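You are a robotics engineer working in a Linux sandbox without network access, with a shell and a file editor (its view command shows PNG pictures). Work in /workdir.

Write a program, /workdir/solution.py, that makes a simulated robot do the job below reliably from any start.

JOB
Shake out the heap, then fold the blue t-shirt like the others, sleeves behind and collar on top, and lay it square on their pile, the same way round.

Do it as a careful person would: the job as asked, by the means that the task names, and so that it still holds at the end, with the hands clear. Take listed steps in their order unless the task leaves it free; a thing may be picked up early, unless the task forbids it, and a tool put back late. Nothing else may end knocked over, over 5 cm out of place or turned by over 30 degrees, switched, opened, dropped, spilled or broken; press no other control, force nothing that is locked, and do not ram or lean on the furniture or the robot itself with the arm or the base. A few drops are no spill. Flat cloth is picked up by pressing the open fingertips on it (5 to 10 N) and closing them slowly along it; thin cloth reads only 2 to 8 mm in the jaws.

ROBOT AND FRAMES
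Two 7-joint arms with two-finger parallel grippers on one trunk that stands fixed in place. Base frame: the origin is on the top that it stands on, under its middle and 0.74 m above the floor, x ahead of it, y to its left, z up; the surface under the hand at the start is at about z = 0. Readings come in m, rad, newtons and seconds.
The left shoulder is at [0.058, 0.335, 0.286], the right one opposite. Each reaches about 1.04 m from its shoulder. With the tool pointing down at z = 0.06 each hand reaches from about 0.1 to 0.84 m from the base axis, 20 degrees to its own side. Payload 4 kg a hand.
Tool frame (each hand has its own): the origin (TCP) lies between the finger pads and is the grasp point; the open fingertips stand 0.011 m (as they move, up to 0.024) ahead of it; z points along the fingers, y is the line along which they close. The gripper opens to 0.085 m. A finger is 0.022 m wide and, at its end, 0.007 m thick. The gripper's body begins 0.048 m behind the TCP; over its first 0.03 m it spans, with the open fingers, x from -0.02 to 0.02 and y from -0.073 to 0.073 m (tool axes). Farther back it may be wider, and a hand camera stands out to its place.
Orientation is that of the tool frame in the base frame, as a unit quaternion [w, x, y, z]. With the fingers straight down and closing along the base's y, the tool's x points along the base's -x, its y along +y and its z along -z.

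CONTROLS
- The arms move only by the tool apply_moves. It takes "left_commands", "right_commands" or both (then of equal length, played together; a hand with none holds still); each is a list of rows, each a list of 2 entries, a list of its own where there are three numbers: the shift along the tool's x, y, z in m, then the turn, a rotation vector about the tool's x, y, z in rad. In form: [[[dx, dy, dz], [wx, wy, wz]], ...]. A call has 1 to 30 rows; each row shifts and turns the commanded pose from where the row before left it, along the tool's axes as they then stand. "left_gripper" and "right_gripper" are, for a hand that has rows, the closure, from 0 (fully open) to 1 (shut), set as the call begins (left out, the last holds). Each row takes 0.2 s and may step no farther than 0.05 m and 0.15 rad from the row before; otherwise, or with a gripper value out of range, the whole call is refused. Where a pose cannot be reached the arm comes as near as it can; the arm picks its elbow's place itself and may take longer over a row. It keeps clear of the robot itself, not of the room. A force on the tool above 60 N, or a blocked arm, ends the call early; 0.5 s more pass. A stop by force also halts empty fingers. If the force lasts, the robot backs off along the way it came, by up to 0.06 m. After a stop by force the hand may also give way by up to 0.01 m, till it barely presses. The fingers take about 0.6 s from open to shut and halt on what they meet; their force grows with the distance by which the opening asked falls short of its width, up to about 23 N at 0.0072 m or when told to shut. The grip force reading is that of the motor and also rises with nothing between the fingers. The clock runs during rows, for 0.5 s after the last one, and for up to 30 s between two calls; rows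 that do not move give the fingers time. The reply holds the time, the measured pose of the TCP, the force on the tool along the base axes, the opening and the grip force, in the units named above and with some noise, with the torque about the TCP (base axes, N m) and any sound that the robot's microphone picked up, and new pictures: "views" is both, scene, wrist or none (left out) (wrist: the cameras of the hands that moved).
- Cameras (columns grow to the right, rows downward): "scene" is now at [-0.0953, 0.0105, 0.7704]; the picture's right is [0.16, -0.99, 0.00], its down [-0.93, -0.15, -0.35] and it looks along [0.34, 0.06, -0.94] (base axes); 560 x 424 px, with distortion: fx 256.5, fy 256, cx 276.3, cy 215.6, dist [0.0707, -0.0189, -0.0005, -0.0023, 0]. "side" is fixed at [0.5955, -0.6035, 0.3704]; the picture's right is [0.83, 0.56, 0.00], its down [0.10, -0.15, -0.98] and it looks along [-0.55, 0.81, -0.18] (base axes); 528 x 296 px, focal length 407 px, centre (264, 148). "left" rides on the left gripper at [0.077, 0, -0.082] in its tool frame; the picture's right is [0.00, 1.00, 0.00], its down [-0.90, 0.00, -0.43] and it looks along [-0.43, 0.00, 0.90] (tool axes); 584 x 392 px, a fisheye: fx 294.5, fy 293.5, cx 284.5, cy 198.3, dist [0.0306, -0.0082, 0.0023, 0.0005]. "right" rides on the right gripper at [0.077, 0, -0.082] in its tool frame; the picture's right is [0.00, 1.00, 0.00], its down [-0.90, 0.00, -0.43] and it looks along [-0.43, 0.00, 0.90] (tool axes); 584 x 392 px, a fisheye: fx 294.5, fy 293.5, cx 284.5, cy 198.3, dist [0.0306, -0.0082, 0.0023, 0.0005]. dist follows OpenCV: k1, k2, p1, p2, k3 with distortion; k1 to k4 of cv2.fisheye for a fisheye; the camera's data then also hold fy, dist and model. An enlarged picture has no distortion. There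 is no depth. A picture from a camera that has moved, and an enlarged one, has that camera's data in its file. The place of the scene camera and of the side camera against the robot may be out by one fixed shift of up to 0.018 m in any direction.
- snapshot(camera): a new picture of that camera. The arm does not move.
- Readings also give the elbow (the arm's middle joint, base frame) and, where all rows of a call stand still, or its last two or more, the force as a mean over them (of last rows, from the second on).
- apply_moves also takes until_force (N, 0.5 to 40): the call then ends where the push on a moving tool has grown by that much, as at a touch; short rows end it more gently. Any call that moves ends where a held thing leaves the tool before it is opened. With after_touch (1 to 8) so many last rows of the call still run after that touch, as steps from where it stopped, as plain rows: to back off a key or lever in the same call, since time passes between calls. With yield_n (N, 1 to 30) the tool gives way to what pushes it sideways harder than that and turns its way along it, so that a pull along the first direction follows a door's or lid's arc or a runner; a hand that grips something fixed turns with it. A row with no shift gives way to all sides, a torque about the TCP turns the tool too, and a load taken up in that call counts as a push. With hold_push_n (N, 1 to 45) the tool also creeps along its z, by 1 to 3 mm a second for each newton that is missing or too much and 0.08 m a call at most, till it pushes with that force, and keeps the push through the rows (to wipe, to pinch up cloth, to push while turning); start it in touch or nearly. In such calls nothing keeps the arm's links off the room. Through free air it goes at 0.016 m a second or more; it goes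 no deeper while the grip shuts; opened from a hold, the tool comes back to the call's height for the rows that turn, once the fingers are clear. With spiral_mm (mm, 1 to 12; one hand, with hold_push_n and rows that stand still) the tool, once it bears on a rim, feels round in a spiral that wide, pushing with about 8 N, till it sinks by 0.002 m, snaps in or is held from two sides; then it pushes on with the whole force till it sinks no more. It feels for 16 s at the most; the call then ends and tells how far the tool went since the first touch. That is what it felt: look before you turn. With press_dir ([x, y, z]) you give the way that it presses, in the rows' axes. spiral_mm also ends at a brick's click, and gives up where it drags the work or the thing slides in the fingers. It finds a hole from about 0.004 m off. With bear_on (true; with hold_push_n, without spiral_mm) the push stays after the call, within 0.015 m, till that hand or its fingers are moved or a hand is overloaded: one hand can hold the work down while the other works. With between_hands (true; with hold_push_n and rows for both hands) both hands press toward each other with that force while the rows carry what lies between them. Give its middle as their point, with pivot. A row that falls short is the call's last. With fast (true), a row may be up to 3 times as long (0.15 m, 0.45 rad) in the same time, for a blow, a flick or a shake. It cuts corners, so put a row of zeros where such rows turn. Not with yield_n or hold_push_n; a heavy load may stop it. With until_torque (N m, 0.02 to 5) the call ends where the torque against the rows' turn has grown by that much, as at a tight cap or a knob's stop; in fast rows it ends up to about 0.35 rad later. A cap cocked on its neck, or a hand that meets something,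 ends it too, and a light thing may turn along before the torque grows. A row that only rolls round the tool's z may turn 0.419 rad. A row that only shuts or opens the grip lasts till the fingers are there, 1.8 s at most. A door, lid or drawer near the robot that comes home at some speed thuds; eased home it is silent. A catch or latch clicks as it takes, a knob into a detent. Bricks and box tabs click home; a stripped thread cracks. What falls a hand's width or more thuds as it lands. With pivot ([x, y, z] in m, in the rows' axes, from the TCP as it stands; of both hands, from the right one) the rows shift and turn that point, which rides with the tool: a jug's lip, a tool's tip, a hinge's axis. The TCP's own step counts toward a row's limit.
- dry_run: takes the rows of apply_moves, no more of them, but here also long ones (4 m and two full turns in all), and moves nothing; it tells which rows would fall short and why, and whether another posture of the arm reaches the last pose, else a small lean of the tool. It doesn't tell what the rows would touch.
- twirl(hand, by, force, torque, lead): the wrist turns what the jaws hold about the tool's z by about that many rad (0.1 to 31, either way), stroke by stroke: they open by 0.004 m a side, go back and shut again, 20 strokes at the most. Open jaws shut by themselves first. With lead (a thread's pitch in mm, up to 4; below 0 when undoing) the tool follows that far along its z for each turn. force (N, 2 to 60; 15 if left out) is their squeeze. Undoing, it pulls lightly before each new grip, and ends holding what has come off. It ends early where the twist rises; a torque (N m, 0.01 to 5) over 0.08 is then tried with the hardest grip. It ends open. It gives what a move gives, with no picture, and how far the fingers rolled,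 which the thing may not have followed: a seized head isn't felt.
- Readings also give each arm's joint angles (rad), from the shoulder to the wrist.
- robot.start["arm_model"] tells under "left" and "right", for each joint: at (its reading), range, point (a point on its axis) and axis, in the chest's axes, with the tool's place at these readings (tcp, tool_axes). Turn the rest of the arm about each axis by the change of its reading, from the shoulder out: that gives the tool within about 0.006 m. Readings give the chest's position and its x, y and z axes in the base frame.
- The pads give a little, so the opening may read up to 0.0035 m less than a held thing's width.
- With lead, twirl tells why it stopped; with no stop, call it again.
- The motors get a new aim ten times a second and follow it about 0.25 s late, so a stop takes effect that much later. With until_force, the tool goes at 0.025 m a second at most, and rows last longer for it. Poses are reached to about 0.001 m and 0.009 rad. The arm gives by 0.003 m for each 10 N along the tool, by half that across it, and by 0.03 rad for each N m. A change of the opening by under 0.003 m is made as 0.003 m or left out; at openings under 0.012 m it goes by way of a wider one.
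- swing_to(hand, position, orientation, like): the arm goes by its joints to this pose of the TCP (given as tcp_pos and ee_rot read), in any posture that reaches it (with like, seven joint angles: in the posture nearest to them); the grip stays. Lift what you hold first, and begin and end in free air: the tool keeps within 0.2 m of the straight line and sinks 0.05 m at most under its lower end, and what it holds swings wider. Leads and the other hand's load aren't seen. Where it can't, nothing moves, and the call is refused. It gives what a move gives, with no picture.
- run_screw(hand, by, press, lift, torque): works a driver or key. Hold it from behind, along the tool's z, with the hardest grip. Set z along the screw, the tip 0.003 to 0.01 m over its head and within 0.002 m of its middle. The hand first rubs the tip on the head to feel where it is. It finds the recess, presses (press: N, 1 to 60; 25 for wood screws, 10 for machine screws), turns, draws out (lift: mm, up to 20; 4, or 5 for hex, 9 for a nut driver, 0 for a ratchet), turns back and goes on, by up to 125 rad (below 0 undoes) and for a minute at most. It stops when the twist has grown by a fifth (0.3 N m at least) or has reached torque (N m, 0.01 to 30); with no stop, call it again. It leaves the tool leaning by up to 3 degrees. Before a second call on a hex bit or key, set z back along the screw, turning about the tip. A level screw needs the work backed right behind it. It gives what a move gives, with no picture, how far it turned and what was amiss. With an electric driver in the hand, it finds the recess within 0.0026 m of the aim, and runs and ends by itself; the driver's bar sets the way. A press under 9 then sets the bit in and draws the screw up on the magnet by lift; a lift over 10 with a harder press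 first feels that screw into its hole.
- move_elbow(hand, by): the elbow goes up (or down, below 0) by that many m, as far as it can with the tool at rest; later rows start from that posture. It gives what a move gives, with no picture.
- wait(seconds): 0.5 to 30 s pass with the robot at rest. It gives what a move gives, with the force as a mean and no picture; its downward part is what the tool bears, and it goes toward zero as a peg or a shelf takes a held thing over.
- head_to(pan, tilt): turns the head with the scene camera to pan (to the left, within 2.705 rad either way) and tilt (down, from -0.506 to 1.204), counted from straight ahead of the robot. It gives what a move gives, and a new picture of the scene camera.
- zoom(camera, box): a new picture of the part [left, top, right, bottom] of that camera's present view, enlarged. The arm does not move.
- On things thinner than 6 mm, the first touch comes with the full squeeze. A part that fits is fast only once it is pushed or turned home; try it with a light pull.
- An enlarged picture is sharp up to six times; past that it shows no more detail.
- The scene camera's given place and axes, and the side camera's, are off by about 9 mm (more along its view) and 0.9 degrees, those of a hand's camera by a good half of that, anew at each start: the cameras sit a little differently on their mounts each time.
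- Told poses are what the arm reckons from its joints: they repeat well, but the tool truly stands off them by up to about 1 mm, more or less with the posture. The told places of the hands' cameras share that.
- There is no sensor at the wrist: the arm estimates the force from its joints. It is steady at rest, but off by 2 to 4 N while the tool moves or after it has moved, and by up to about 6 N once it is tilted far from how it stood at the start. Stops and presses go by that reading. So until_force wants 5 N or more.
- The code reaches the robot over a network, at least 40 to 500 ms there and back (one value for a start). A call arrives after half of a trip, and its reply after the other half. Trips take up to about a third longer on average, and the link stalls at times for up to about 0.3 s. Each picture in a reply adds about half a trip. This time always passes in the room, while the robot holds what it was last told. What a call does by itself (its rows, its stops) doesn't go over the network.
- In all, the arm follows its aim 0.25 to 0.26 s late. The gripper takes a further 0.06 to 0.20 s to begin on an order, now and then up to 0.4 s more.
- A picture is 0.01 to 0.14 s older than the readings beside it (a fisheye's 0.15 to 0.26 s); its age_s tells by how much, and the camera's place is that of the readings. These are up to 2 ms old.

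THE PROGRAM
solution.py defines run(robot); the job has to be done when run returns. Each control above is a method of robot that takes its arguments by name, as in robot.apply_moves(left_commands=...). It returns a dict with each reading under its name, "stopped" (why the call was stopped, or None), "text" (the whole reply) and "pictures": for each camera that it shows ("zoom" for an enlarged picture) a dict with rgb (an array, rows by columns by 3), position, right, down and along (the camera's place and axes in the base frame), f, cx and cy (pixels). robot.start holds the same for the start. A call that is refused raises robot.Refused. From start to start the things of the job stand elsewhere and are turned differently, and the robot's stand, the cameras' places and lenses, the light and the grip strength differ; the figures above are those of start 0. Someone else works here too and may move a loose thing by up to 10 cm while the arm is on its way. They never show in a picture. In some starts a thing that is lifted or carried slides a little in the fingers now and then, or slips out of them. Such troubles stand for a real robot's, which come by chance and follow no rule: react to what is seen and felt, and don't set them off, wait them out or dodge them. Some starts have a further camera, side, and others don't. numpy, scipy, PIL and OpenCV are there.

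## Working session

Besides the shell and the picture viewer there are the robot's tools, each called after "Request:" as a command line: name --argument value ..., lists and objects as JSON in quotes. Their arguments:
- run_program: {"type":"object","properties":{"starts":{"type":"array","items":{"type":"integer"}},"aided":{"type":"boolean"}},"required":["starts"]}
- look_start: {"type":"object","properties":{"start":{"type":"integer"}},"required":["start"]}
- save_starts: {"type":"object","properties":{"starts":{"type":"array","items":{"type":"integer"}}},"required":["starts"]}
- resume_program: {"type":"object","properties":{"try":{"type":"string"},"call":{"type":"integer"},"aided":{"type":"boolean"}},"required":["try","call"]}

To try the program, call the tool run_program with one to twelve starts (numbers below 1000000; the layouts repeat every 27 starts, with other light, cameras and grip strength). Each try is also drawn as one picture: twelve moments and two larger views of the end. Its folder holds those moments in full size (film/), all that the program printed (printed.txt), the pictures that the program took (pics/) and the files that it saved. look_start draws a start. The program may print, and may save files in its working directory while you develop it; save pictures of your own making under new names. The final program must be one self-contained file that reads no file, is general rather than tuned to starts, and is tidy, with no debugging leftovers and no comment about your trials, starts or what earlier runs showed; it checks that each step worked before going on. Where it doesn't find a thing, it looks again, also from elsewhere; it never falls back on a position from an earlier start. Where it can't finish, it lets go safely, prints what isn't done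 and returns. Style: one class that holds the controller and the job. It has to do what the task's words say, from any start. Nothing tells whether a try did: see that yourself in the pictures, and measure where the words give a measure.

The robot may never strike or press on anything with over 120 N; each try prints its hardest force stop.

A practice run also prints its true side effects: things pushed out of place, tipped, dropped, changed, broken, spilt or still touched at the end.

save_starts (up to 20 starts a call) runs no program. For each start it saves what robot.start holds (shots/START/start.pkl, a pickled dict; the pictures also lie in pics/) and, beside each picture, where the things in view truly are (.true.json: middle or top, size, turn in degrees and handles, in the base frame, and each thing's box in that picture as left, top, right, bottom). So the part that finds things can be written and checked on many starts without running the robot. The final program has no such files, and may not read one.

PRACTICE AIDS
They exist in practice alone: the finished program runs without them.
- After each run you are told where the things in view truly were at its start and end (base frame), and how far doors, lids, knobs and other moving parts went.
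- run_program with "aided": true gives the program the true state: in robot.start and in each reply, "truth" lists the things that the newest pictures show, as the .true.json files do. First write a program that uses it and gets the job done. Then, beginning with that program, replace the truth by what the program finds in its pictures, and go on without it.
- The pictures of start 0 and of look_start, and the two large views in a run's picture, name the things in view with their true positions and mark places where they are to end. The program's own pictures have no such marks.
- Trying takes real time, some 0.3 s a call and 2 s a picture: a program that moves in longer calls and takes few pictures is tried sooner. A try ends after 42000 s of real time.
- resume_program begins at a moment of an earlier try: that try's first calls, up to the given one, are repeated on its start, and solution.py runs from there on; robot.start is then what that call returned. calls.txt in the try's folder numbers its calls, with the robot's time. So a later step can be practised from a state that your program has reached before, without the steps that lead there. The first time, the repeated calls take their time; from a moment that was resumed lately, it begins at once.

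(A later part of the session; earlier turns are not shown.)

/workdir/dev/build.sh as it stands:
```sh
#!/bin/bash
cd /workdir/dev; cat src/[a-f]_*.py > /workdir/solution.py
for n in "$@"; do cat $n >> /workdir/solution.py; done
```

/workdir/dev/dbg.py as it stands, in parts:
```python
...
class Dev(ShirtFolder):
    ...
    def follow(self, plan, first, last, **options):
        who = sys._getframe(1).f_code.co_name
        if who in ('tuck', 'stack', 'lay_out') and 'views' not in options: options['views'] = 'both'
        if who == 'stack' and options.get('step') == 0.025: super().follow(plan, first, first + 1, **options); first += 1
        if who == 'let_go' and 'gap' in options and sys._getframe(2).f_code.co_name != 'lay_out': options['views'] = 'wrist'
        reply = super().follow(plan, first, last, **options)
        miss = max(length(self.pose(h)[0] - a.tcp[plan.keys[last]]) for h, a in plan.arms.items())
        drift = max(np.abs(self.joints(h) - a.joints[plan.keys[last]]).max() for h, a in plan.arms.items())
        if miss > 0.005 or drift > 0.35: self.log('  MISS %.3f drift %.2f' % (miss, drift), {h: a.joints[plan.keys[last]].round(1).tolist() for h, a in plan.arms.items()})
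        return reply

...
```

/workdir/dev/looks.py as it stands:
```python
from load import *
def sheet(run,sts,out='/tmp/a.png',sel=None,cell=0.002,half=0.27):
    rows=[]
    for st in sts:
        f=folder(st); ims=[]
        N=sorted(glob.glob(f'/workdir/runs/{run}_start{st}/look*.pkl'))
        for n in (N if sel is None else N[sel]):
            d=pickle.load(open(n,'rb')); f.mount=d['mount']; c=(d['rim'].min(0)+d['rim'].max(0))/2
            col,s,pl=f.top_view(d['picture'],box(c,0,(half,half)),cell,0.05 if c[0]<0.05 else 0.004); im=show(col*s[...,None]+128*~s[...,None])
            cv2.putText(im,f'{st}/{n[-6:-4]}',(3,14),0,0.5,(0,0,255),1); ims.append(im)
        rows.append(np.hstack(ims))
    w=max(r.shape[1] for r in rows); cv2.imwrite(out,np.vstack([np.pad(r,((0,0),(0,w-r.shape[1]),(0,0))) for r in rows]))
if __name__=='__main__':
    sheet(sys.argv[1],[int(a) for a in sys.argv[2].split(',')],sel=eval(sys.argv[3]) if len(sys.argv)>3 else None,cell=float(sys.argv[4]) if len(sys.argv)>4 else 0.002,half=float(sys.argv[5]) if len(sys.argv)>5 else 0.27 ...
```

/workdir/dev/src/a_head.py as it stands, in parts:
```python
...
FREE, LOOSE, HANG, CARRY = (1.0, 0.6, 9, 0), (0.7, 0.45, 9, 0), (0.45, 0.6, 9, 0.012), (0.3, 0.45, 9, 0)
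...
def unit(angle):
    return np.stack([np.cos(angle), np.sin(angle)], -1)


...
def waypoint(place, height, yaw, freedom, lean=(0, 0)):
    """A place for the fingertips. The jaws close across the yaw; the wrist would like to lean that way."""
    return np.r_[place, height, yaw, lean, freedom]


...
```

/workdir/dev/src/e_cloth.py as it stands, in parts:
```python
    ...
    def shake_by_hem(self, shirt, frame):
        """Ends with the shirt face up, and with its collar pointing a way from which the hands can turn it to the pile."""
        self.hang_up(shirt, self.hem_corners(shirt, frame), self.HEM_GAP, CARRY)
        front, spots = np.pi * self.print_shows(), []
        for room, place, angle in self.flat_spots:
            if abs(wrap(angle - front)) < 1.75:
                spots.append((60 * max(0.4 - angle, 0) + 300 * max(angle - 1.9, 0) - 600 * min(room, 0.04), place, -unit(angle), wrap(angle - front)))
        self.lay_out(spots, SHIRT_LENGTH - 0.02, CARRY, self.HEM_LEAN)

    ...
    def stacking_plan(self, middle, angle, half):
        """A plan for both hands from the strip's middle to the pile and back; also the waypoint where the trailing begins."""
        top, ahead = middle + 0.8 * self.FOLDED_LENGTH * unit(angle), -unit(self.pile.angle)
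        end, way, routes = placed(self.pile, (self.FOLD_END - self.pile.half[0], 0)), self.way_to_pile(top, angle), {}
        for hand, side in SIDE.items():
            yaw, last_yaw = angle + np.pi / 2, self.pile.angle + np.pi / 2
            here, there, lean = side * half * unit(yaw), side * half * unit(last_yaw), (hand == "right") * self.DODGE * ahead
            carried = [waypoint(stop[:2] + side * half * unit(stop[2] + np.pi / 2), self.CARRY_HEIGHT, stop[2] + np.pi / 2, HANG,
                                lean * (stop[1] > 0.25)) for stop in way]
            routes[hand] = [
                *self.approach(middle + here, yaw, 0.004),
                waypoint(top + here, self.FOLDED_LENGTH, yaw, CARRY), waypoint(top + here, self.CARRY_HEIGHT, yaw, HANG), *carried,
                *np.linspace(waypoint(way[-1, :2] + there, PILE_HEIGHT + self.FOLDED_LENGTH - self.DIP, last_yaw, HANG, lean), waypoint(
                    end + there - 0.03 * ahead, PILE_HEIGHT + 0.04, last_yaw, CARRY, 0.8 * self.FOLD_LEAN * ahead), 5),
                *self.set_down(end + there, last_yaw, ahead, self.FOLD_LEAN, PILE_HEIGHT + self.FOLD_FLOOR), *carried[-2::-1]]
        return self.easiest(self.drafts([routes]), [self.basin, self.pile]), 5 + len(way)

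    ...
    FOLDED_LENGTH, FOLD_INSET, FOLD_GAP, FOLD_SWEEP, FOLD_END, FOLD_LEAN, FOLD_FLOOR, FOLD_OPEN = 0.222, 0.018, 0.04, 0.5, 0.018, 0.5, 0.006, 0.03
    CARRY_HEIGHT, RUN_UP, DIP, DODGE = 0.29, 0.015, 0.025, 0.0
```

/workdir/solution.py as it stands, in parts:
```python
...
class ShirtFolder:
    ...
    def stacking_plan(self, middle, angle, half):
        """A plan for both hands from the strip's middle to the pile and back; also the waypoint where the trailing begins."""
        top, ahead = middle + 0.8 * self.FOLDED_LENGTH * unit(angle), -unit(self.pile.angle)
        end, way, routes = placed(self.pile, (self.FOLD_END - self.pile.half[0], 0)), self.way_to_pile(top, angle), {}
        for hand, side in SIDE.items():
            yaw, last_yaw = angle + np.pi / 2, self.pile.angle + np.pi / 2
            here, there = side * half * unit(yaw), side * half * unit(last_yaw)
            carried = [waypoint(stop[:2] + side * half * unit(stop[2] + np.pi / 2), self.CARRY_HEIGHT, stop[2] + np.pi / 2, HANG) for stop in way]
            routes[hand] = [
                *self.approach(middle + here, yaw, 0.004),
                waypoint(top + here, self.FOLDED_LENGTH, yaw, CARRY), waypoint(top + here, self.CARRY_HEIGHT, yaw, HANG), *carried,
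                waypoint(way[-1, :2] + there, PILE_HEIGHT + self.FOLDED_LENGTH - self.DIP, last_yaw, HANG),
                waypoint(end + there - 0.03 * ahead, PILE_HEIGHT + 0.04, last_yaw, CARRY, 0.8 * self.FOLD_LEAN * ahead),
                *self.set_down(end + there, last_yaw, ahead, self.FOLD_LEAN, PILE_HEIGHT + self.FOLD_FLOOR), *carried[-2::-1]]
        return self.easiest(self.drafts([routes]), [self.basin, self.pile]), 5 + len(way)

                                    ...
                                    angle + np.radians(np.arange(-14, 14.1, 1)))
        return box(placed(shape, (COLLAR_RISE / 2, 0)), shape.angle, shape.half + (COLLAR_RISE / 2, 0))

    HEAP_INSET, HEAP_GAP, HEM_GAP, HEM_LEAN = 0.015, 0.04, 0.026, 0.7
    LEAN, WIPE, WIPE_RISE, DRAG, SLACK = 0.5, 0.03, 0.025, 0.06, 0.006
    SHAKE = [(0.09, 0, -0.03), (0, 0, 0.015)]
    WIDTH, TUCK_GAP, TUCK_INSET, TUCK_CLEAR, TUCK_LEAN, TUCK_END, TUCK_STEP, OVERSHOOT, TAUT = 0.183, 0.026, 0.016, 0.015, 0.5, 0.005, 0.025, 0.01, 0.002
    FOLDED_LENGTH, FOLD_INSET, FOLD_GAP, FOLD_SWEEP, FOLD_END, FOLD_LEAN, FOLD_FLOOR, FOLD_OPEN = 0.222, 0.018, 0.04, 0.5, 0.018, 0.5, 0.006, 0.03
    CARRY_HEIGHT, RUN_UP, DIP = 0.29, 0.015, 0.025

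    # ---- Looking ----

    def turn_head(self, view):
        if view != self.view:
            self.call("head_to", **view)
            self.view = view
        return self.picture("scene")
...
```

```bash
cd /workdir/dev; python3 - <<'E'
def sub(f,a,b):
    s=open(f).read(); assert s.count(a)==1,(f,a,s.count(a)); open(f,'w').write(s.replace(a,b))
sub('src/e_cloth.py',''', HANG,
                                lean * (stop[1] > 0.25)) for stop in way]''',', HANG) for stop in way]')
sub('src/e_cloth.py','here, there, lean = side * half * unit(yaw), side * half * unit(last_yaw), (hand == "right") * self.DODGE * ahead','here, there = side * half * unit(yaw), side * half * unit(last_yaw)')
sub('src/e_cloth.py','last_yaw, HANG, lean), waypoint(','last_yaw, HANG), waypoint(')
sub('src/e_cloth.py','DIP, DODGE = 0.29, 0.015, 0.025, 0.0','DIP = 0.29, 0.015, 0.025')
sub('src/e_cloth.py','60 * max(0.4 - angle, 0)','60 * max(0.8 - angle, 0)')
sub('dbg.py',"super().follow(plan, first, first + 1, **options); first += 1","super().follow(plan, first, first + 1, **options); super().follow(plan, first + 1, first + 4, **options); first += 4")
E
./build.sh dbg.py x2.py; export OMP_NUM_THREADS=1 OPENBLAS_NUM_THREADS=1; (python3 mock2.py 28 29 35 & python3 mock2.py 30 43 34; wait) 2>&1 | cut -c1-250; grep -h -E "PLAN.*stack|LAID|MISS|SHORT" /tmp/mock{28,29,35,30,43,34}.txt
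```

```text
['0.21/99', 'ends', '0.78/99', 'hem', '1.03/5', 'tuck', '0.79/4', 'tuck', '0.57/4', 'strip [0.432 0.186]', 'on pile [0.222 0.174] off [-0.013 -0.015] turn 0.00']
real 13 clock 230.1
['0.21/99', 'ends', '0.78/99', 'hem', '1.03/5', 'tuck', '0.80/4', 'tuck', '0.57/4', 'strip [0.435 0.186]', 'on pile [0.222 0.174] off [-0.012 -0.015] turn 0.00']
real 12 clock 224.1
['0.21/99', 'ends', '0.78/99', 'hem', '1.03/5', 'tuck', '0.80/4', 'tuck', '0.57/4', 'strip [0.432 0.186]', 'on pile [0.222 0.174] off [-0.017 -0.01 ] turn 0.00']
real 15 clock 225.5
['0.21/99', 'ends', '0.78/99', 'hem', '1.03/5', 'tuck', '0.79/4', 'tuck', '0.57/4', 'strip [0.432 0.186]', 'on pile [0.222 0.168] off [-0.003 -0.004] turn 0.00']
real 13 clock 226.3
['0.21/99', 'ends', '0.78/99', 'hem', '1.03/5', 'tuck', '0.80/4', 'tuck', '0.57/4', 'strip [0.432 0.186]', 'on pile [0.222 0.168] off [-0.004 -0.008] turn 0.00']
real 11 clock 226.5
['0.18/99', 'ends', '0.78/99', 'hem', '1.03/5', 'tuck', '0.79/4', 'tuck', '0.57/4', 'strip [0.432 0.186]', 'on pile [0.222 0.168] off [ 0.    -0.005] turn 0.00']
real 19 clock 248.5
  LAID 0.48 -0.12 128
  LAID 0.25 -0.17 38
  PLAN cost 109 strain 7.2 handicap 0 stacking_plan of 2 3.0s {'llean': '12@4', 'lyaw': '4@5', 'rlean': '31@16', 'ryaw': '5@17', 'smooth': 44}
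  LAID 0.48 -0.10 143
  LAID 0.35 -0.19 98
  PLAN cost 105 strain 16.7 handicap 0 stacking_plan of 4 3.1s {'llean': '13@17', 'rlean': '33@17', 'arms': '9@14', 'smooth': 35}
  LAID 0.48 -0.12 128
  LAID 0.41 -0.23 97
  PLAN cost 64 strain 3.8 handicap 0 stacking_plan of 4 5.6s {'llean': '9@11', 'rlean': '13@17', 'smooth': 32}
  LAID 0.46 -0.02 -143
  LAID 0.17 -0.23 52
  PLAN cost 59 strain 10.2 handicap 0 stacking_plan of 4 3.1s {'llean': '5@16', 'rlean': '21@16', 'rroll': '4@18', 'smooth': 23}
  LAID 0.48 0.02 -143
  LAID 0.44 -0.29 113
  PLAN cost 58 strain 10.7 handicap 0 stacking_plan of 4 1.9s {'llean': '6@17', 'rlean': '22@17', 'rroll': '4@1', 'smooth': 21}
  LAID 0.44 -0.02 -143
  LAID 0.15 -0.23 53
  PLAN cost 80 strain 15.2 handicap 0 stacking_plan of 4 3.1s {'llean': '4@4', 'lroll': '5@1', 'rlean': '41@16', 'smooth': 24}
```

Request:
run_program --starts '[28,29,35,30,43,34]' --aided true

```text
start 28: the simulator could not run this start; take another

start 29: the program ran to its end; ended at 246 s after 93 calls; force stops 3, the hardest at 85 N; side effects: none; picture: runs/010_start29/film.png
truly, at the start (base frame, m): blue t-shirt middle [0.172, 0.108, 0.033], its own corners (two of the hem, then the upper outer ends) [[0.121, 0.161, 0.002], [0.17, 0.12, 0.002], [0.133, 0.01, 0.001], [0.187, 0.204, 0.001]], the middle of its top edge [0.223, 0.033, 0.002], 20% lying open; washing basin middle [0.518, 0.023, 0.043], turned -52.0 degrees
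truly, at the end (base frame, m): blue t-shirt middle [0.365, -0.133, 0.012], its own corners (two of the hem, then the upper outer ends) [[0.361, 0.037, 0.023], [0.152, -0.072, 0.011], [0.268, -0.32, 0.001], [0.5, -0.157, 0.015]], the middle of its top edge [0.33, -0.08, 0.002], 46% lying open
['0.19/99', 'ends', '0.68/16', 'hem', 'stopped in row 3 (left hand): ', '0.68/16', 'hem', 'stopped in row 2 (left hand): ', '0.68/16', 'hem', 'stopped in row 2 (left hand): ', '0.68/16']
real 1981 clock 246.0

start 35: the program ran to its end; ended at 402 s after 141 calls; force stops 0; side effects: none; picture: runs/010_start35/film.png
truly, at the start (base frame, m): blue t-shirt middle [0.224, 0.033, 0.033], its own corners (two of the hem, then the upper outer ends) [[0.275, -0.02, 0.002], [0.226, 0.021, 0.002], [0.263, 0.131, 0.001], [0.209, -0.063, 0.001]], the middle of its top edge [0.173, 0.109, 0.002], 20% lying open; washing basin middle [0.572, -0.043, 0.043], turned -55.0 degrees
truly, at the end (base frame, m): blue t-shirt middle [-0.148, 0.466, 0.055], its own corners (two of the hem, then the upper outer ends) [[-0.185, 0.594, 0.031], [-0.029, 0.489, 0.044], [-0.112, 0.491, 0.047], [-0.139, 0.548, 0.048]], the middle of its top edge [-0.076, 0.555, 0.043], 32% lying open
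['0.19/99', 'ends', '0.66/14', 'hem', '0.71/14', 'hem', '0.99/5', 'tuck', '0.74/7', 'tuck', '0.55/4', 'strip [0.441 0.18 ]', 'on pile [0.222 0.21 ] off [0.011 0.007] turn -0.05']
real 4921 clock 401.5

start 30: the program ran to its end; ended at 355 s after 123 calls; force stops 0; side effects: none; picture: runs/010_start30/film.png
truly, at the start (base frame, m): blue t-shirt middle [0.207, -0.139, 0.033], its own corners (two of the hem, then the upper outer ends) [[0.156, -0.086, 0.002], [0.206, -0.127, 0.002], [0.168, -0.237, 0.001], [0.222, -0.043, 0.001]], the middle of its top edge [0.258, -0.215, 0.002], 20% lying open; washing basin middle [0.53, -0.187, 0.043], turned -36.0 degrees
truly, at the end (base frame, m): blue t-shirt middle [-0.171, 0.243, 0.055], its own corners (two of the hem, then the upper outer ends) [[-0.223, 0.356, 0.002], [-0.03, 0.248, 0.007], [-0.122, 0.277, 0.049], [-0.214, 0.328, 0.065]], the middle of its top edge [-0.116, 0.334, 0.044], 31% lying open
['0.18/99', 'ends', '0.67/15', 'hem', '0.96/5', 'tuck', '0.74/7', 'tuck', '0.54/6', 'strip [0.444 0.174]', 'on pile [0.216 0.222] off [ 0.01 -0.  ] turn -0.09']
real 4131 clock 354.5

start 43: the program ran to its end; ended at 383 s after 140 calls; force stops 0; side effects: none; picture: runs/010_start43/film.png
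truly, at the start (base frame, m): blue t-shirt middle [0.189, -0.073, 0.033], its own corners (two of the hem, then the upper outer ends) [[0.24, -0.126, 0.002], [0.191, -0.085, 0.002], [0.228, 0.025, 0.001], [0.174, -0.169, 0.001]], the middle of its top edge [0.138, 0.002, 0.002], 20% lying open; washing basin middle [0.55, -0.146, 0.043], turned -34.0 degrees
truly, at the end (base frame, m): blue t-shirt middle [-0.176, 0.283, 0.058], its own corners (two of the hem, then the upper outer ends) [[-0.178, 0.418, 0.049], [-0.089, 0.295, 0.053], [-0.117, 0.289, 0.066], [-0.182, 0.351, 0.054]], the middle of its top edge [-0.103, 0.36, 0.043], 28% lying open
['0.19/99', 'ends', '0.66/14', 'hem', '0.73/13', 'hem', '0.97/4', 'tuck', '0.76/6', 'tuck', '0.54/5', 'strip [0.444 0.174]', 'on pile [0.21  0.201] off [0.008 0.002] turn 0.05']
real 4641 clock 383.1

start 34: the program ran to its end; ended at 287 s after 104 calls; force stops 0; side effects: none; picture: runs/010_start34/film.png
truly, at the start (base frame, m): blue t-shirt middle [0.26, -0.214, 0.033], its own corners (two of the hem, then the upper outer ends) [[0.311, -0.268, 0.002], [0.261, -0.226, 0.002], [0.299, -0.116, 0.001], [0.245, -0.31, 0.001]], the middle of its top edge [0.209, -0.139, 0.002], 20% lying open; washing basin middle [0.613, -0.278, 0.043], turned -55.0 degrees
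truly, at the end (base frame, m): blue t-shirt middle [0.355, -0.156, 0.012], its own corners (two of the hem, then the upper outer ends) [[0.353, -0.351, 0.001], [0.451, -0.21, 0.012], [0.401, -0.002, 0.009], [0.256, -0.1, 0.001]], the middle of its top edge [0.296, 0.011, 0.002], 39% lying open; washing basin middle [0.615, -0.278, 0.043], turned -54.0 degrees
['0.18/99', 'ends', '0.65/14', 'hem', '0.88/6', 'tuck', '0.67/7', 'tuck', '0.46/9']
real 2983 clock 286.7
```

```bash
cd /workdir/dev; python3 looks.py 010 35,30,43,34,29 "slice(0,9)" 0.0028 0.28; grep -vE "^\s+(T|\|)" /workdir/runs/010_start29/log.txt | grep -B8 -A6 "STOP" | cut -c1-260 | head -90
```

```text
     l tip [0.1621, 0.2108, 0.0071] yaw/lean [4.72, -0.0, -0.38] F [1.0, -0.9, 6.1] gap 0.04 0.2 [1.3, 0.6, 0.2, 2.5, 0.1, 0.4, -2.8]
     r tip [0.1588, 0.0117, 0.0059] yaw/lean [1.58, 0.0, -0.11] F [-0.2, 0.1, 2.8] gap 0.0408 0.1 [1.2, 0.6, -0.0, 2.3, -0.2, 0.2, -2.6]
47 apply_moves[1] pinch<hang_up<shake_by_ends clock 127.2 real 269/804 
     l tip [0.1628, 0.2106, 0.0086] yaw/lean [4.72, 0.0, -0.38] F [1.3, -2.5, 6.8] gap 0.0068 12.9 [1.3, 0.6, 0.2, 2.5, 0.1, 0.4, -2.8]
     r tip [0.1583, 0.0125, 0.0038] yaw/lean [1.58, 0.0, -0.11] F [-0.7, 0.4, 7.1] gap 0.0048 7.1 [1.2, 0.6, -0.0, 2.3, -0.2, 0.2, -2.6]
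48 apply_moves[16] follow<follow<hang_up clock 131.2 real 140/944 
     l tip [0.3366, 0.0546, 0.4685] yaw/lean [4.74, -0.2, 0.3] F [-0.6, -1.1, -1.0] gap 0.0068 12.4 [1.0, -0.1, 0.3, 1.4, -0.1, 1.5, -2.3]
     r tip [0.3363, -0.1429, 0.4697] yaw/lean [1.44, -0.22, -0.17] F [-0.5, 0.3, 1.1] gap 0.0048 8.1 [1.0, -0.2, 0.3, 1.4, 0.0, 1.6, -2.3]
49 apply_moves[16] hang_up<shake_by_ends<trial clock 137.0 real 191/1134 STOP stopped in row 14 (left hand): the force on the tool changed by as much as was asked; the commanded pose now lies on the row's line, as far along as the tool got
     l tip [0.3351, 0.172, 0.4669] yaw/lean [4.73, -0.2, 0.3] F [-0.4, -5.4, -0.2] gap 0.0064 11.4 [1.0, -0.3, 0.5, 1.5, -0.0, 1.5, -2.1]
     r tip [0.3362, -0.2604, 0.4695] yaw/lean [1.44, -0.22, -0.18] F [0.2, 3.9, 2.1] gap 0.0048 7.5 [0.9, -0.3, 0.5, 1.5, 0.1, 1.6, -2.1]
50 apply_moves[8] hang_up<shake_by_ends<trial clock 139.8 real 89/1223 
     l tip [0.3352, 0.1675, 0.4676] yaw/lean [4.73, -0.21, 0.3] F [-0.3, -3.8, -0.7] gap 0.0064 11.8 [1.0, -0.3, 0.5, 1.5, -0.0, 1.5, -2.1]
     r tip [0.3359, -0.2553, 0.4697] yaw/lean [1.43, -0.22, -0.17] F [1.8, 2.0, 1.5] gap 0.0048 7.5 [1.0, -0.3, 0.5, 1.5, 0.1, 1.6, -2.1]
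  PLAN cost 19 strain 1.0 handicap -15 lay_out of 5 1.0s {'smooth': 11}
--
  PLAN cost 26 strain 14.9 handicap 0 hang_up of 4 0.5s {'lpos': '5@3', 'lfloor': '9@3', 'smooth': 10}
56 swing_to[] swing<set_out<pinch clock 158.3 real 15/1546 
     l tip [0.3295, 0.54, 0.2301] yaw/lean [3.93, -0.01, -0.11] F [0.6, -0.3, 2.0] gap 0.0204 0.1 [-0.0, 0.1, 0.6, 2.0, 0.0, 1.0, -0.2]
57 swing_to[] swing<set_out<pinch clock 160.4 real 5/1552 
     r tip [0.3298, -0.5404, 0.2305] yaw/lean [0.96, -0.04, 0.11] F [-0.4, -0.5, 2.0] gap 0.0196 0.0 [0.0, 0.1, 0.7, 2.0, 0.0, 1.0, -1.6]
58 apply_moves[15] follow<follow<set_out clock 164.7 real 11/1563 
     l tip [0.3019, 0.1307, 0.1501] yaw/lean [2.63, -0.01, 0.03] F [1.2, -0.7, 0.3] gap 0.0264 0.0 [0.6, 0.2, -0.0, 2.2, -0.0, 0.8, -0.2]
     r tip [0.1726, -0.1006, 0.1499] yaw/lean [2.63, 0.05, -0.11] F [0.0, -1.5, 3.4] gap 0.0264 0.1 [0.8, 0.0, -0.2, 2.3, -0.1, 0.7, -1.4]
59 apply_moves[3] follow<follow<pinch clock 166.1 real 6/1569 STOP stopped in row 3 (left hand): the force on the tool passed its limit at 60 N (the readings are from after the stop); the commanded pose is now the measured one
     l tip [0.3028, 0.1313, 0.0434] yaw/lean [2.63, 0.05, -0.03] F [0.0, 0.5, 0.3] gap 0.0264 0.0 [0.6, 0.5, -0.1, 2.2, 0.0, 0.5, -0.2]
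     r tip [0.171, -0.104, 0.0421] yaw/lean [2.63, 0.07, -0.03] F [-1.4, -2.1, 2.1] gap 0.0264 0.1 [0.9, 0.4, -0.1, 2.4, -0.1, 0.3, -1.4]
  SETBACK stopped in row 3 (left hand): the force on the tool passed its limit at 60 N (the readings are from after the stop); the commanded pose is now the measured one
60 apply_moves[4] park<trial<run clock 167.6 real 4/1573 
     l tip [0.3024, 0.1312, 0.1755] yaw/lean [2.63, 0.05, -0.03] F [0.1, -0.6, -0.3] gap 0.0304 0.0 [0.6, 0.2, -0.1, 2.0, 0.0, 1.0, -0.2]
61 apply_moves[4] park<trial<run clock 169.7 real 5/1578 
--
67 swing_to[] swing<set_out<pinch clock 184.5 real 7/1621 
     r tip [0.3297, -0.5397, 0.2294] yaw/lean [0.96, -0.04, 0.11] F [-1.9, 0.1, 1.9] gap 0.0304 0.0 [0.1, 0.1, 0.7, 2.0, 0.0, 1.0, -1.6]
68 apply_moves[15] follow<follow<set_out clock 188.2 real 12/1633 
     l tip [0.3003, 0.1314, 0.149] yaw/lean [2.63, -0.01, 0.03] F [0.7, -0.9, 0.6] gap 0.0264 0.1 [0.5, 0.2, -0.1, 2.2, 0.0, 0.8, -0.2]
     r tip [0.1697, -0.1033, 0.1495] yaw/lean [2.63, 0.05, -0.11] F [0.0, -0.9, 1.6] gap 0.0264 0.0 [0.8, 0.0, -0.2, 2.3, -0.2, 0.7, -1.4]
69 apply_moves[3] follow<follow<pinch clock 189.5 real 6/1639 
     l tip [0.3036, 0.131, 0.0425] yaw/lean [2.63, 0.04, -0.04] F [-0.8, 0.1, 10.3] gap 0.0264 0.9 [0.6, 0.5, -0.1, 2.2, 0.1, 0.5, -0.2]
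     r tip [0.1726, -0.1031, 0.0393] yaw/lean [2.63, 0.07, -0.03] F [0.2, -1.5, 2.7] gap 0.0264 0.1 [0.9, 0.4, -0.1, 2.4, -0.2, 0.3, -1.4]
70 apply_moves[2] follow<follow<pinch clock 190.7 real 11/1650 STOP stopped in row 2 (left hand): the force on the tool passed its limit at 70 N (the readings are from after the stop); the commanded pose is now the measured one
     l tip [0.306, 0.1304, 0.0409] yaw/lean [2.64, -0.01, -0.04] F [0.8, -0.4, -0.3] gap 0.0264 0.0 [0.7, 0.5, -0.0, 2.2, 0.1, 0.5, -0.3]
     r tip [0.1723, -0.1019, 0.0221] yaw/lean [2.64, 0.07, -0.03] F [-0.3, -0.9, 2.1] gap 0.0264 0.0 [0.9, 0.5, -0.1, 2.5, -0.2, 0.2, -1.4]
  SETBACK stopped in row 2 (left hand): the force on the tool passed its limit at 70 N (the readings are from after the stop); the commanded pose is now the measured one
71 apply_moves[4] park<trial<run clock 192.2 real 13/1663 
     l tip [0.3062, 0.1313, 0.176] yaw/lean [2.64, 0.0, -0.04] F [0.3, -0.6, 1.1] gap 0.0304 0.1 [0.7, 0.2, -0.0, 2.0, 0.0, 0.9, -0.2]
72 apply_moves[5] park<trial<run clock 193.8 real 5/1668 
--
78 swing_to[] swing<set_out<pinch clock 208.8 real 8/1710 
     r tip [0.33, -0.5394, 0.2299] yaw/lean [0.96, -0.04, 0.11] F [-1.1, -0.4, 2.8] gap 0.0304 0.0 [-0.0, 0.1, 0.6, 2.0, 0.0, 1.0, -1.6]
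79 apply_moves[15] follow<follow<set_out clock 212.7 real 10/1721 
     l tip [0.3029, 0.1306, 0.1509] yaw/lean [2.64, -0.02, 0.04] F [-0.3, -0.4, 0.8] gap 0.0264 0.1 [0.6, 0.2, -0.1, 2.2, 0.0, 0.8, -0.2]
     r tip [0.171, -0.103, 0.1493] yaw/lean [2.62, 0.04, -0.11] F [0.0, -2.2, 1.2] gap 0.0264 0.0 [0.8, 0.0, -0.2, 2.3, -0.1, 0.7, -1.4]
80 apply_moves[3] follow<follow<pinch clock 214.0 real 5/1726 
     l tip [0.3027, 0.1305, 0.0419] yaw/lean [2.63, 0.05, -0.03] F [-2.5, -1.3, 10.0] gap 0.0264 0.1 [0.6, 0.5, -0.1, 2.2, 0.1, 0.5, -0.2]
     r tip [0.1717, -0.103, 0.0395] yaw/lean [2.63, 0.07, -0.04] F [-1.9, 0.8, 2.6] gap 0.0264 0.0 [0.9, 0.4, -0.2, 2.4, -0.0, 0.3, -1.5]
81 apply_moves[2] follow<follow<pinch clock 215.2 real 14/1740 STOP stopped in row 2 (left hand): the force on the tool passed its limit at 85 N (the readings are from after the stop); the commanded pose is now the measured one
     l tip [0.3052, 0.1318, 0.0391] yaw/lean [2.64, -0.03, -0.07] F [-0.5, -0.4, -0.7] gap 0.0264 0.1 [0.8, 0.5, 0.0, 2.2, 0.1, 0.4, -0.3]
     r tip [0.1727, -0.1014, 0.0217] yaw/lean [2.64, 0.06, -0.03] F [0.7, -1.1, 1.7] gap 0.0264 0.0 [0.9, 0.5, -0.1, 2.5, -0.0, 0.2, -1.5]
  SETBACK stopped in row 2 (left hand): the force on the tool passed its limit at 85 N (the readings are from after the stop); the commanded pose is now the measured one
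82 apply_moves[4] park<trial<run clock 217.4 real 7/1746 
     l tip [0.3081, 0.1342, 0.1766] yaw/lean [2.64, -0.01, -0.04] F [0.3, -0.7, 0.8] gap 0.0304 0.0 [0.7, 0.2, -0.0, 2.0, 0.1, 0.9, -0.2]
83 apply_moves[5] park<trial<run clock 218.9 real 5/1751 
```

View /tmp/a.png

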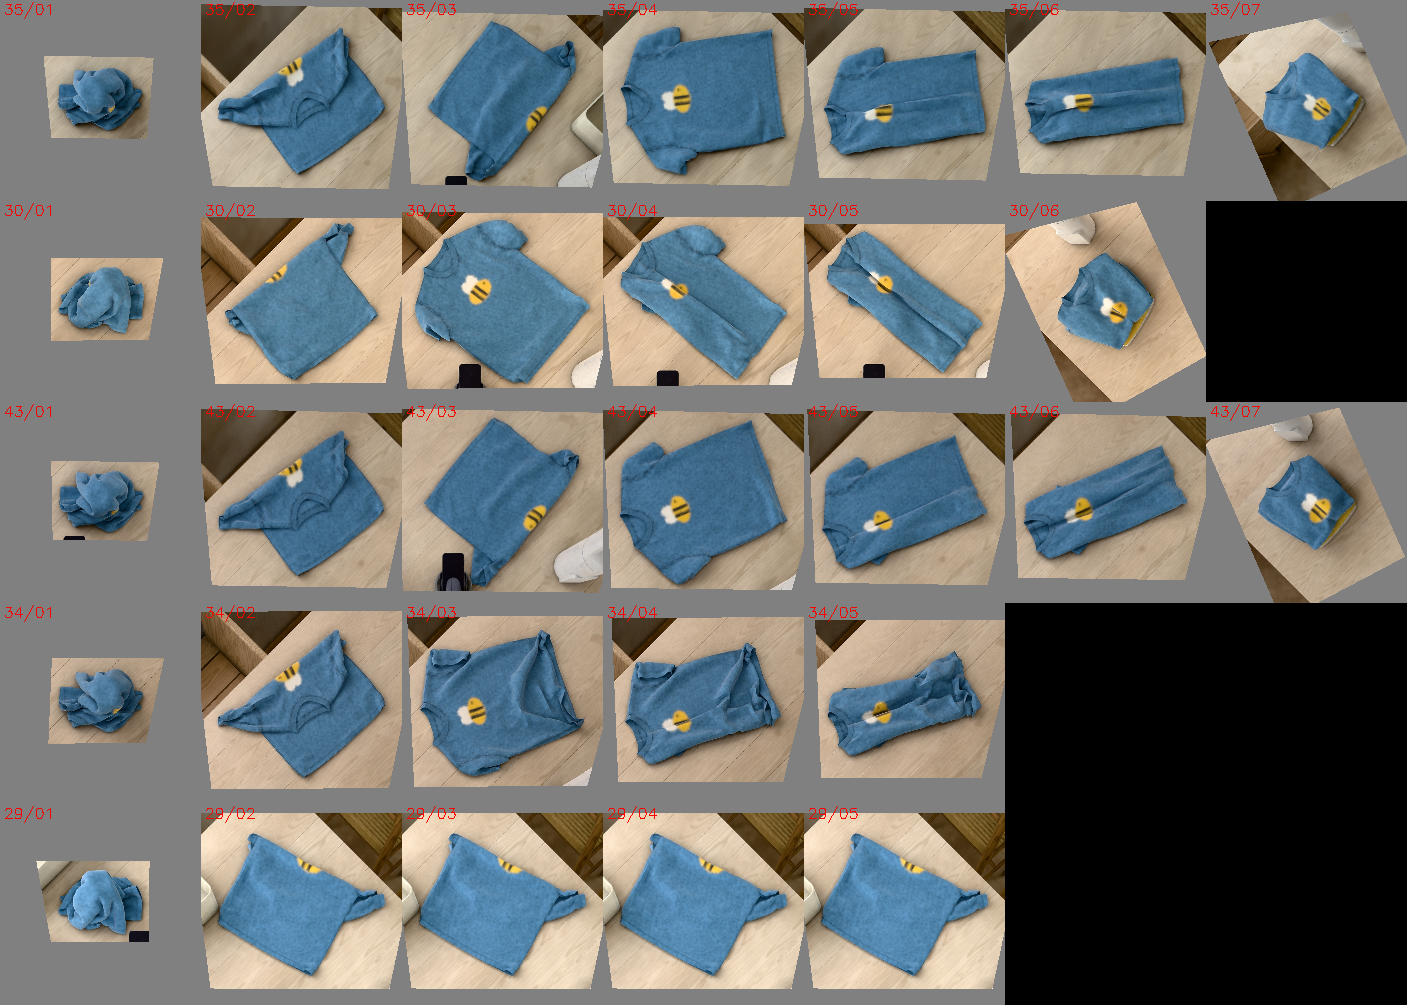

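```bash
cd /workdir/dev; python3 looks.py 010 35,30,43 "slice(-4,None)" 0.0013 0.25; python3 - <<'E'
import cv2
im=cv2.imread('/tmp/a.png'); print(im.shape)
E
grep -E "^table|^basin|PLAN|LOOK|FRONT|HEM|MISS" /workdir/runs/010_start29/log.txt | cut -c1-700 | head -20
```

```text
(1158, 1544, 3)
  PLAN cost 18 strain 2.5 handicap 0 close_ups of 1 0.1s {'smooth': 10}
table namespace(centre=array([0.02908474, 0.15909903]), angle=np.float64(0.7853981633974483), half=array([0.399, 0.6  ]), height=0.0) pile namespace(centre=array([-0.10843371,  0.44017885]), angle=np.float64(0.6894050545377599), half=array([0.10875, 0.08775]), height=0.04)
  PLAN cost 5 strain 0.1 handicap 0 basin_plan of 9 0.3s {'smooth': 5}
basin namespace(centre=array([0.31654363, 0.32984533]), angle=np.float64(2.356194490192345), half=array([0.1475, 0.1125]), height=0.085) {'name': 'washing basin', 'centre': [0.314, 0.331, 0.043], 'size': [0.295, 0.225, 0.085], 'yaw': -45.0, 'tilt': 0, 'foot_top_z': [0.0, 0.085]} middle [ 0.33641778 -0.04425492] spots [(0.021, [0.11, -0.01], -7), (0.019, [0.15, 0.04], -22), (0.018, [0.53, 0.04], -158), (0.012, [0.55, 0.09], -142), (0.009, [0.53, 0.01], -172), (0.009, [0.19, -0.25], 53), (0.005, [0.17, -0.03], 7), (0.005, [0.35, 0.15], -98), (0.004, [0.53, -0.05], 172), (0.004, [0.38, 0.13], -112), (0.004, [0.29, 0.15], -82), (0.004, [0.15, 0.05], -38), (0.003, [0.18, -0.23], 68), (0.001, [0.1
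  PLAN cost 4 strain 0.1 handicap 0 close_ups of 1 0.1s {'smooth': 3}
  LOOK 1 share 0.19 emblem None {'name': 'blue t-shirt', 'centre': [0.172, 0.108, 0.033], 'corners': [[0.202, 0.003, 0.03], [0.234, 0.175, 0.004], [0.142, 0.227, 0.004], [0.086, 0.043, 0.008]], 'top_z': 0.116, 'own_corners': [[0.121, 0.161, 0.002], [0.17, 0.12, 0.002], [0.133, 0.01, 0.001], [0.187, 0.204, 0.001]], 'lies_open': 0.2, 'neck': [0.223, 0.033, 0.002]}
  FRONT 1.0000 None
  HEM 0.0291 namespace(centre=array([0.0642408 , 0.00092793]), angle=np.float64(-0.411009565874048), half=array([0., 0.]), height=0.0)
  PLAN cost 23 strain 3.2 handicap 0 hang_up of 2 0.2s {'smooth': 12}
  PLAN cost 19 strain 1.0 handicap -15 lay_out of 5 1.0s {'smooth': 11}
  LOOK 2 share 0.68 emblem [ 0.45119188 -0.0999724 ] {'name': 'blue t-shirt', 'centre': [0.37, -0.062, 0.007], 'corners': [[0.356, -0.306, 0.015], [0.529, 0.054, 0.022], [0.295, 0.155, 0.007], [0.145, -0.106, 0.012]], 'top_z': 0.028, 'own_corners': [[0.295, 0.155, 0.007], [0.145, -0.106, 0.012], [0.341, -0.296, 0.001], [0.499, 0.055, 0.015]], 'lies_open': 0.62, 'neck': [0.322, -0.052, 0.002]}
  FRONT 0.0162 namespace(centre=array([0.31470301, 0.15595835]), angle=np.float64(-1.451285679680661), half=array([0., 0.]), height=0.0, spread=())
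  HEM 0.0026 namespace(centre=array([0.21833721, 0.03031196]), angle=np.float64(-0.5172340903886172), half=array([0., 0.]), height=0.0)
  PLAN cost 26 strain 14.9 handicap 0 hang_up of 4 0.5s {'lpos': '5@3', 'lfloor': '9@3', 'smooth': 10}
  LOOK 3 share 0.68 emblem [ 0.45127298 -0.09971274] {'name': 'blue t-shirt', 'centre': [0.37, -0.062, 0.007], 'corners': [[0.356, -0.306, 0.015], [0.529, 0.054, 0.022], [0.295, 0.155, 0.007], [0.145, -0.106, 0.012]], 'top_z': 0.028, 'own_corners': [[0.295, 0.155, 0.007], [0.145, -0.106, 0.012], [0.341, -0.296, 0.001], [0.499, 0.055, 0.015]], 'lies_open': 0.62, 'neck': [0.322, -0.052, 0.002]}
  FRONT 0.0158 namespace(centre=array([0.37279262, 0.15119052]), angle=np.float64(-1.6844832419655558), half=array([0., 0.]), height=0.0, spread=())
  HEM 0.0027 namespace(centre=array([0.2187644 , 0.03092697]), angle=np.float64(-0.5216303537666098), half=array([0., 0.]), height=0.0)
  PLAN cost 26 strain 14.9 handicap 0 hang_up of 4 0.5s {'lpos': '5@3', 'lfloor': '9@3', 'smooth': 10}
  LOOK 4 share 0.68 emblem [ 0.45127298 -0.09971274] {'name': 'blue t-shirt', 'centre': [0.37, -0.062, 0.007], 'corners': [[0.356, -0.306, 0.015], [0.529, 0.054, 0.022], [0.295, 0.156, 0.004], [0.145, -0.106, 0.011]], 'top_z': 0.028, 'own_corners': [[0.295, 0.156, 0.004], [0.145, -0.106, 0.011], [0.341, -0.296, 0.001], [0.499, 0.055, 0.015]], 'lies_open': 0.62, 'neck': [0.322, -0.052, 0.002]}
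  FRONT 0.0157 namespace(centre=array([0.37001322, 0.15193695]), angle=np.float64(-1.7063979548151207), half=array([0., 0.]), height=0.0, spread=())
```

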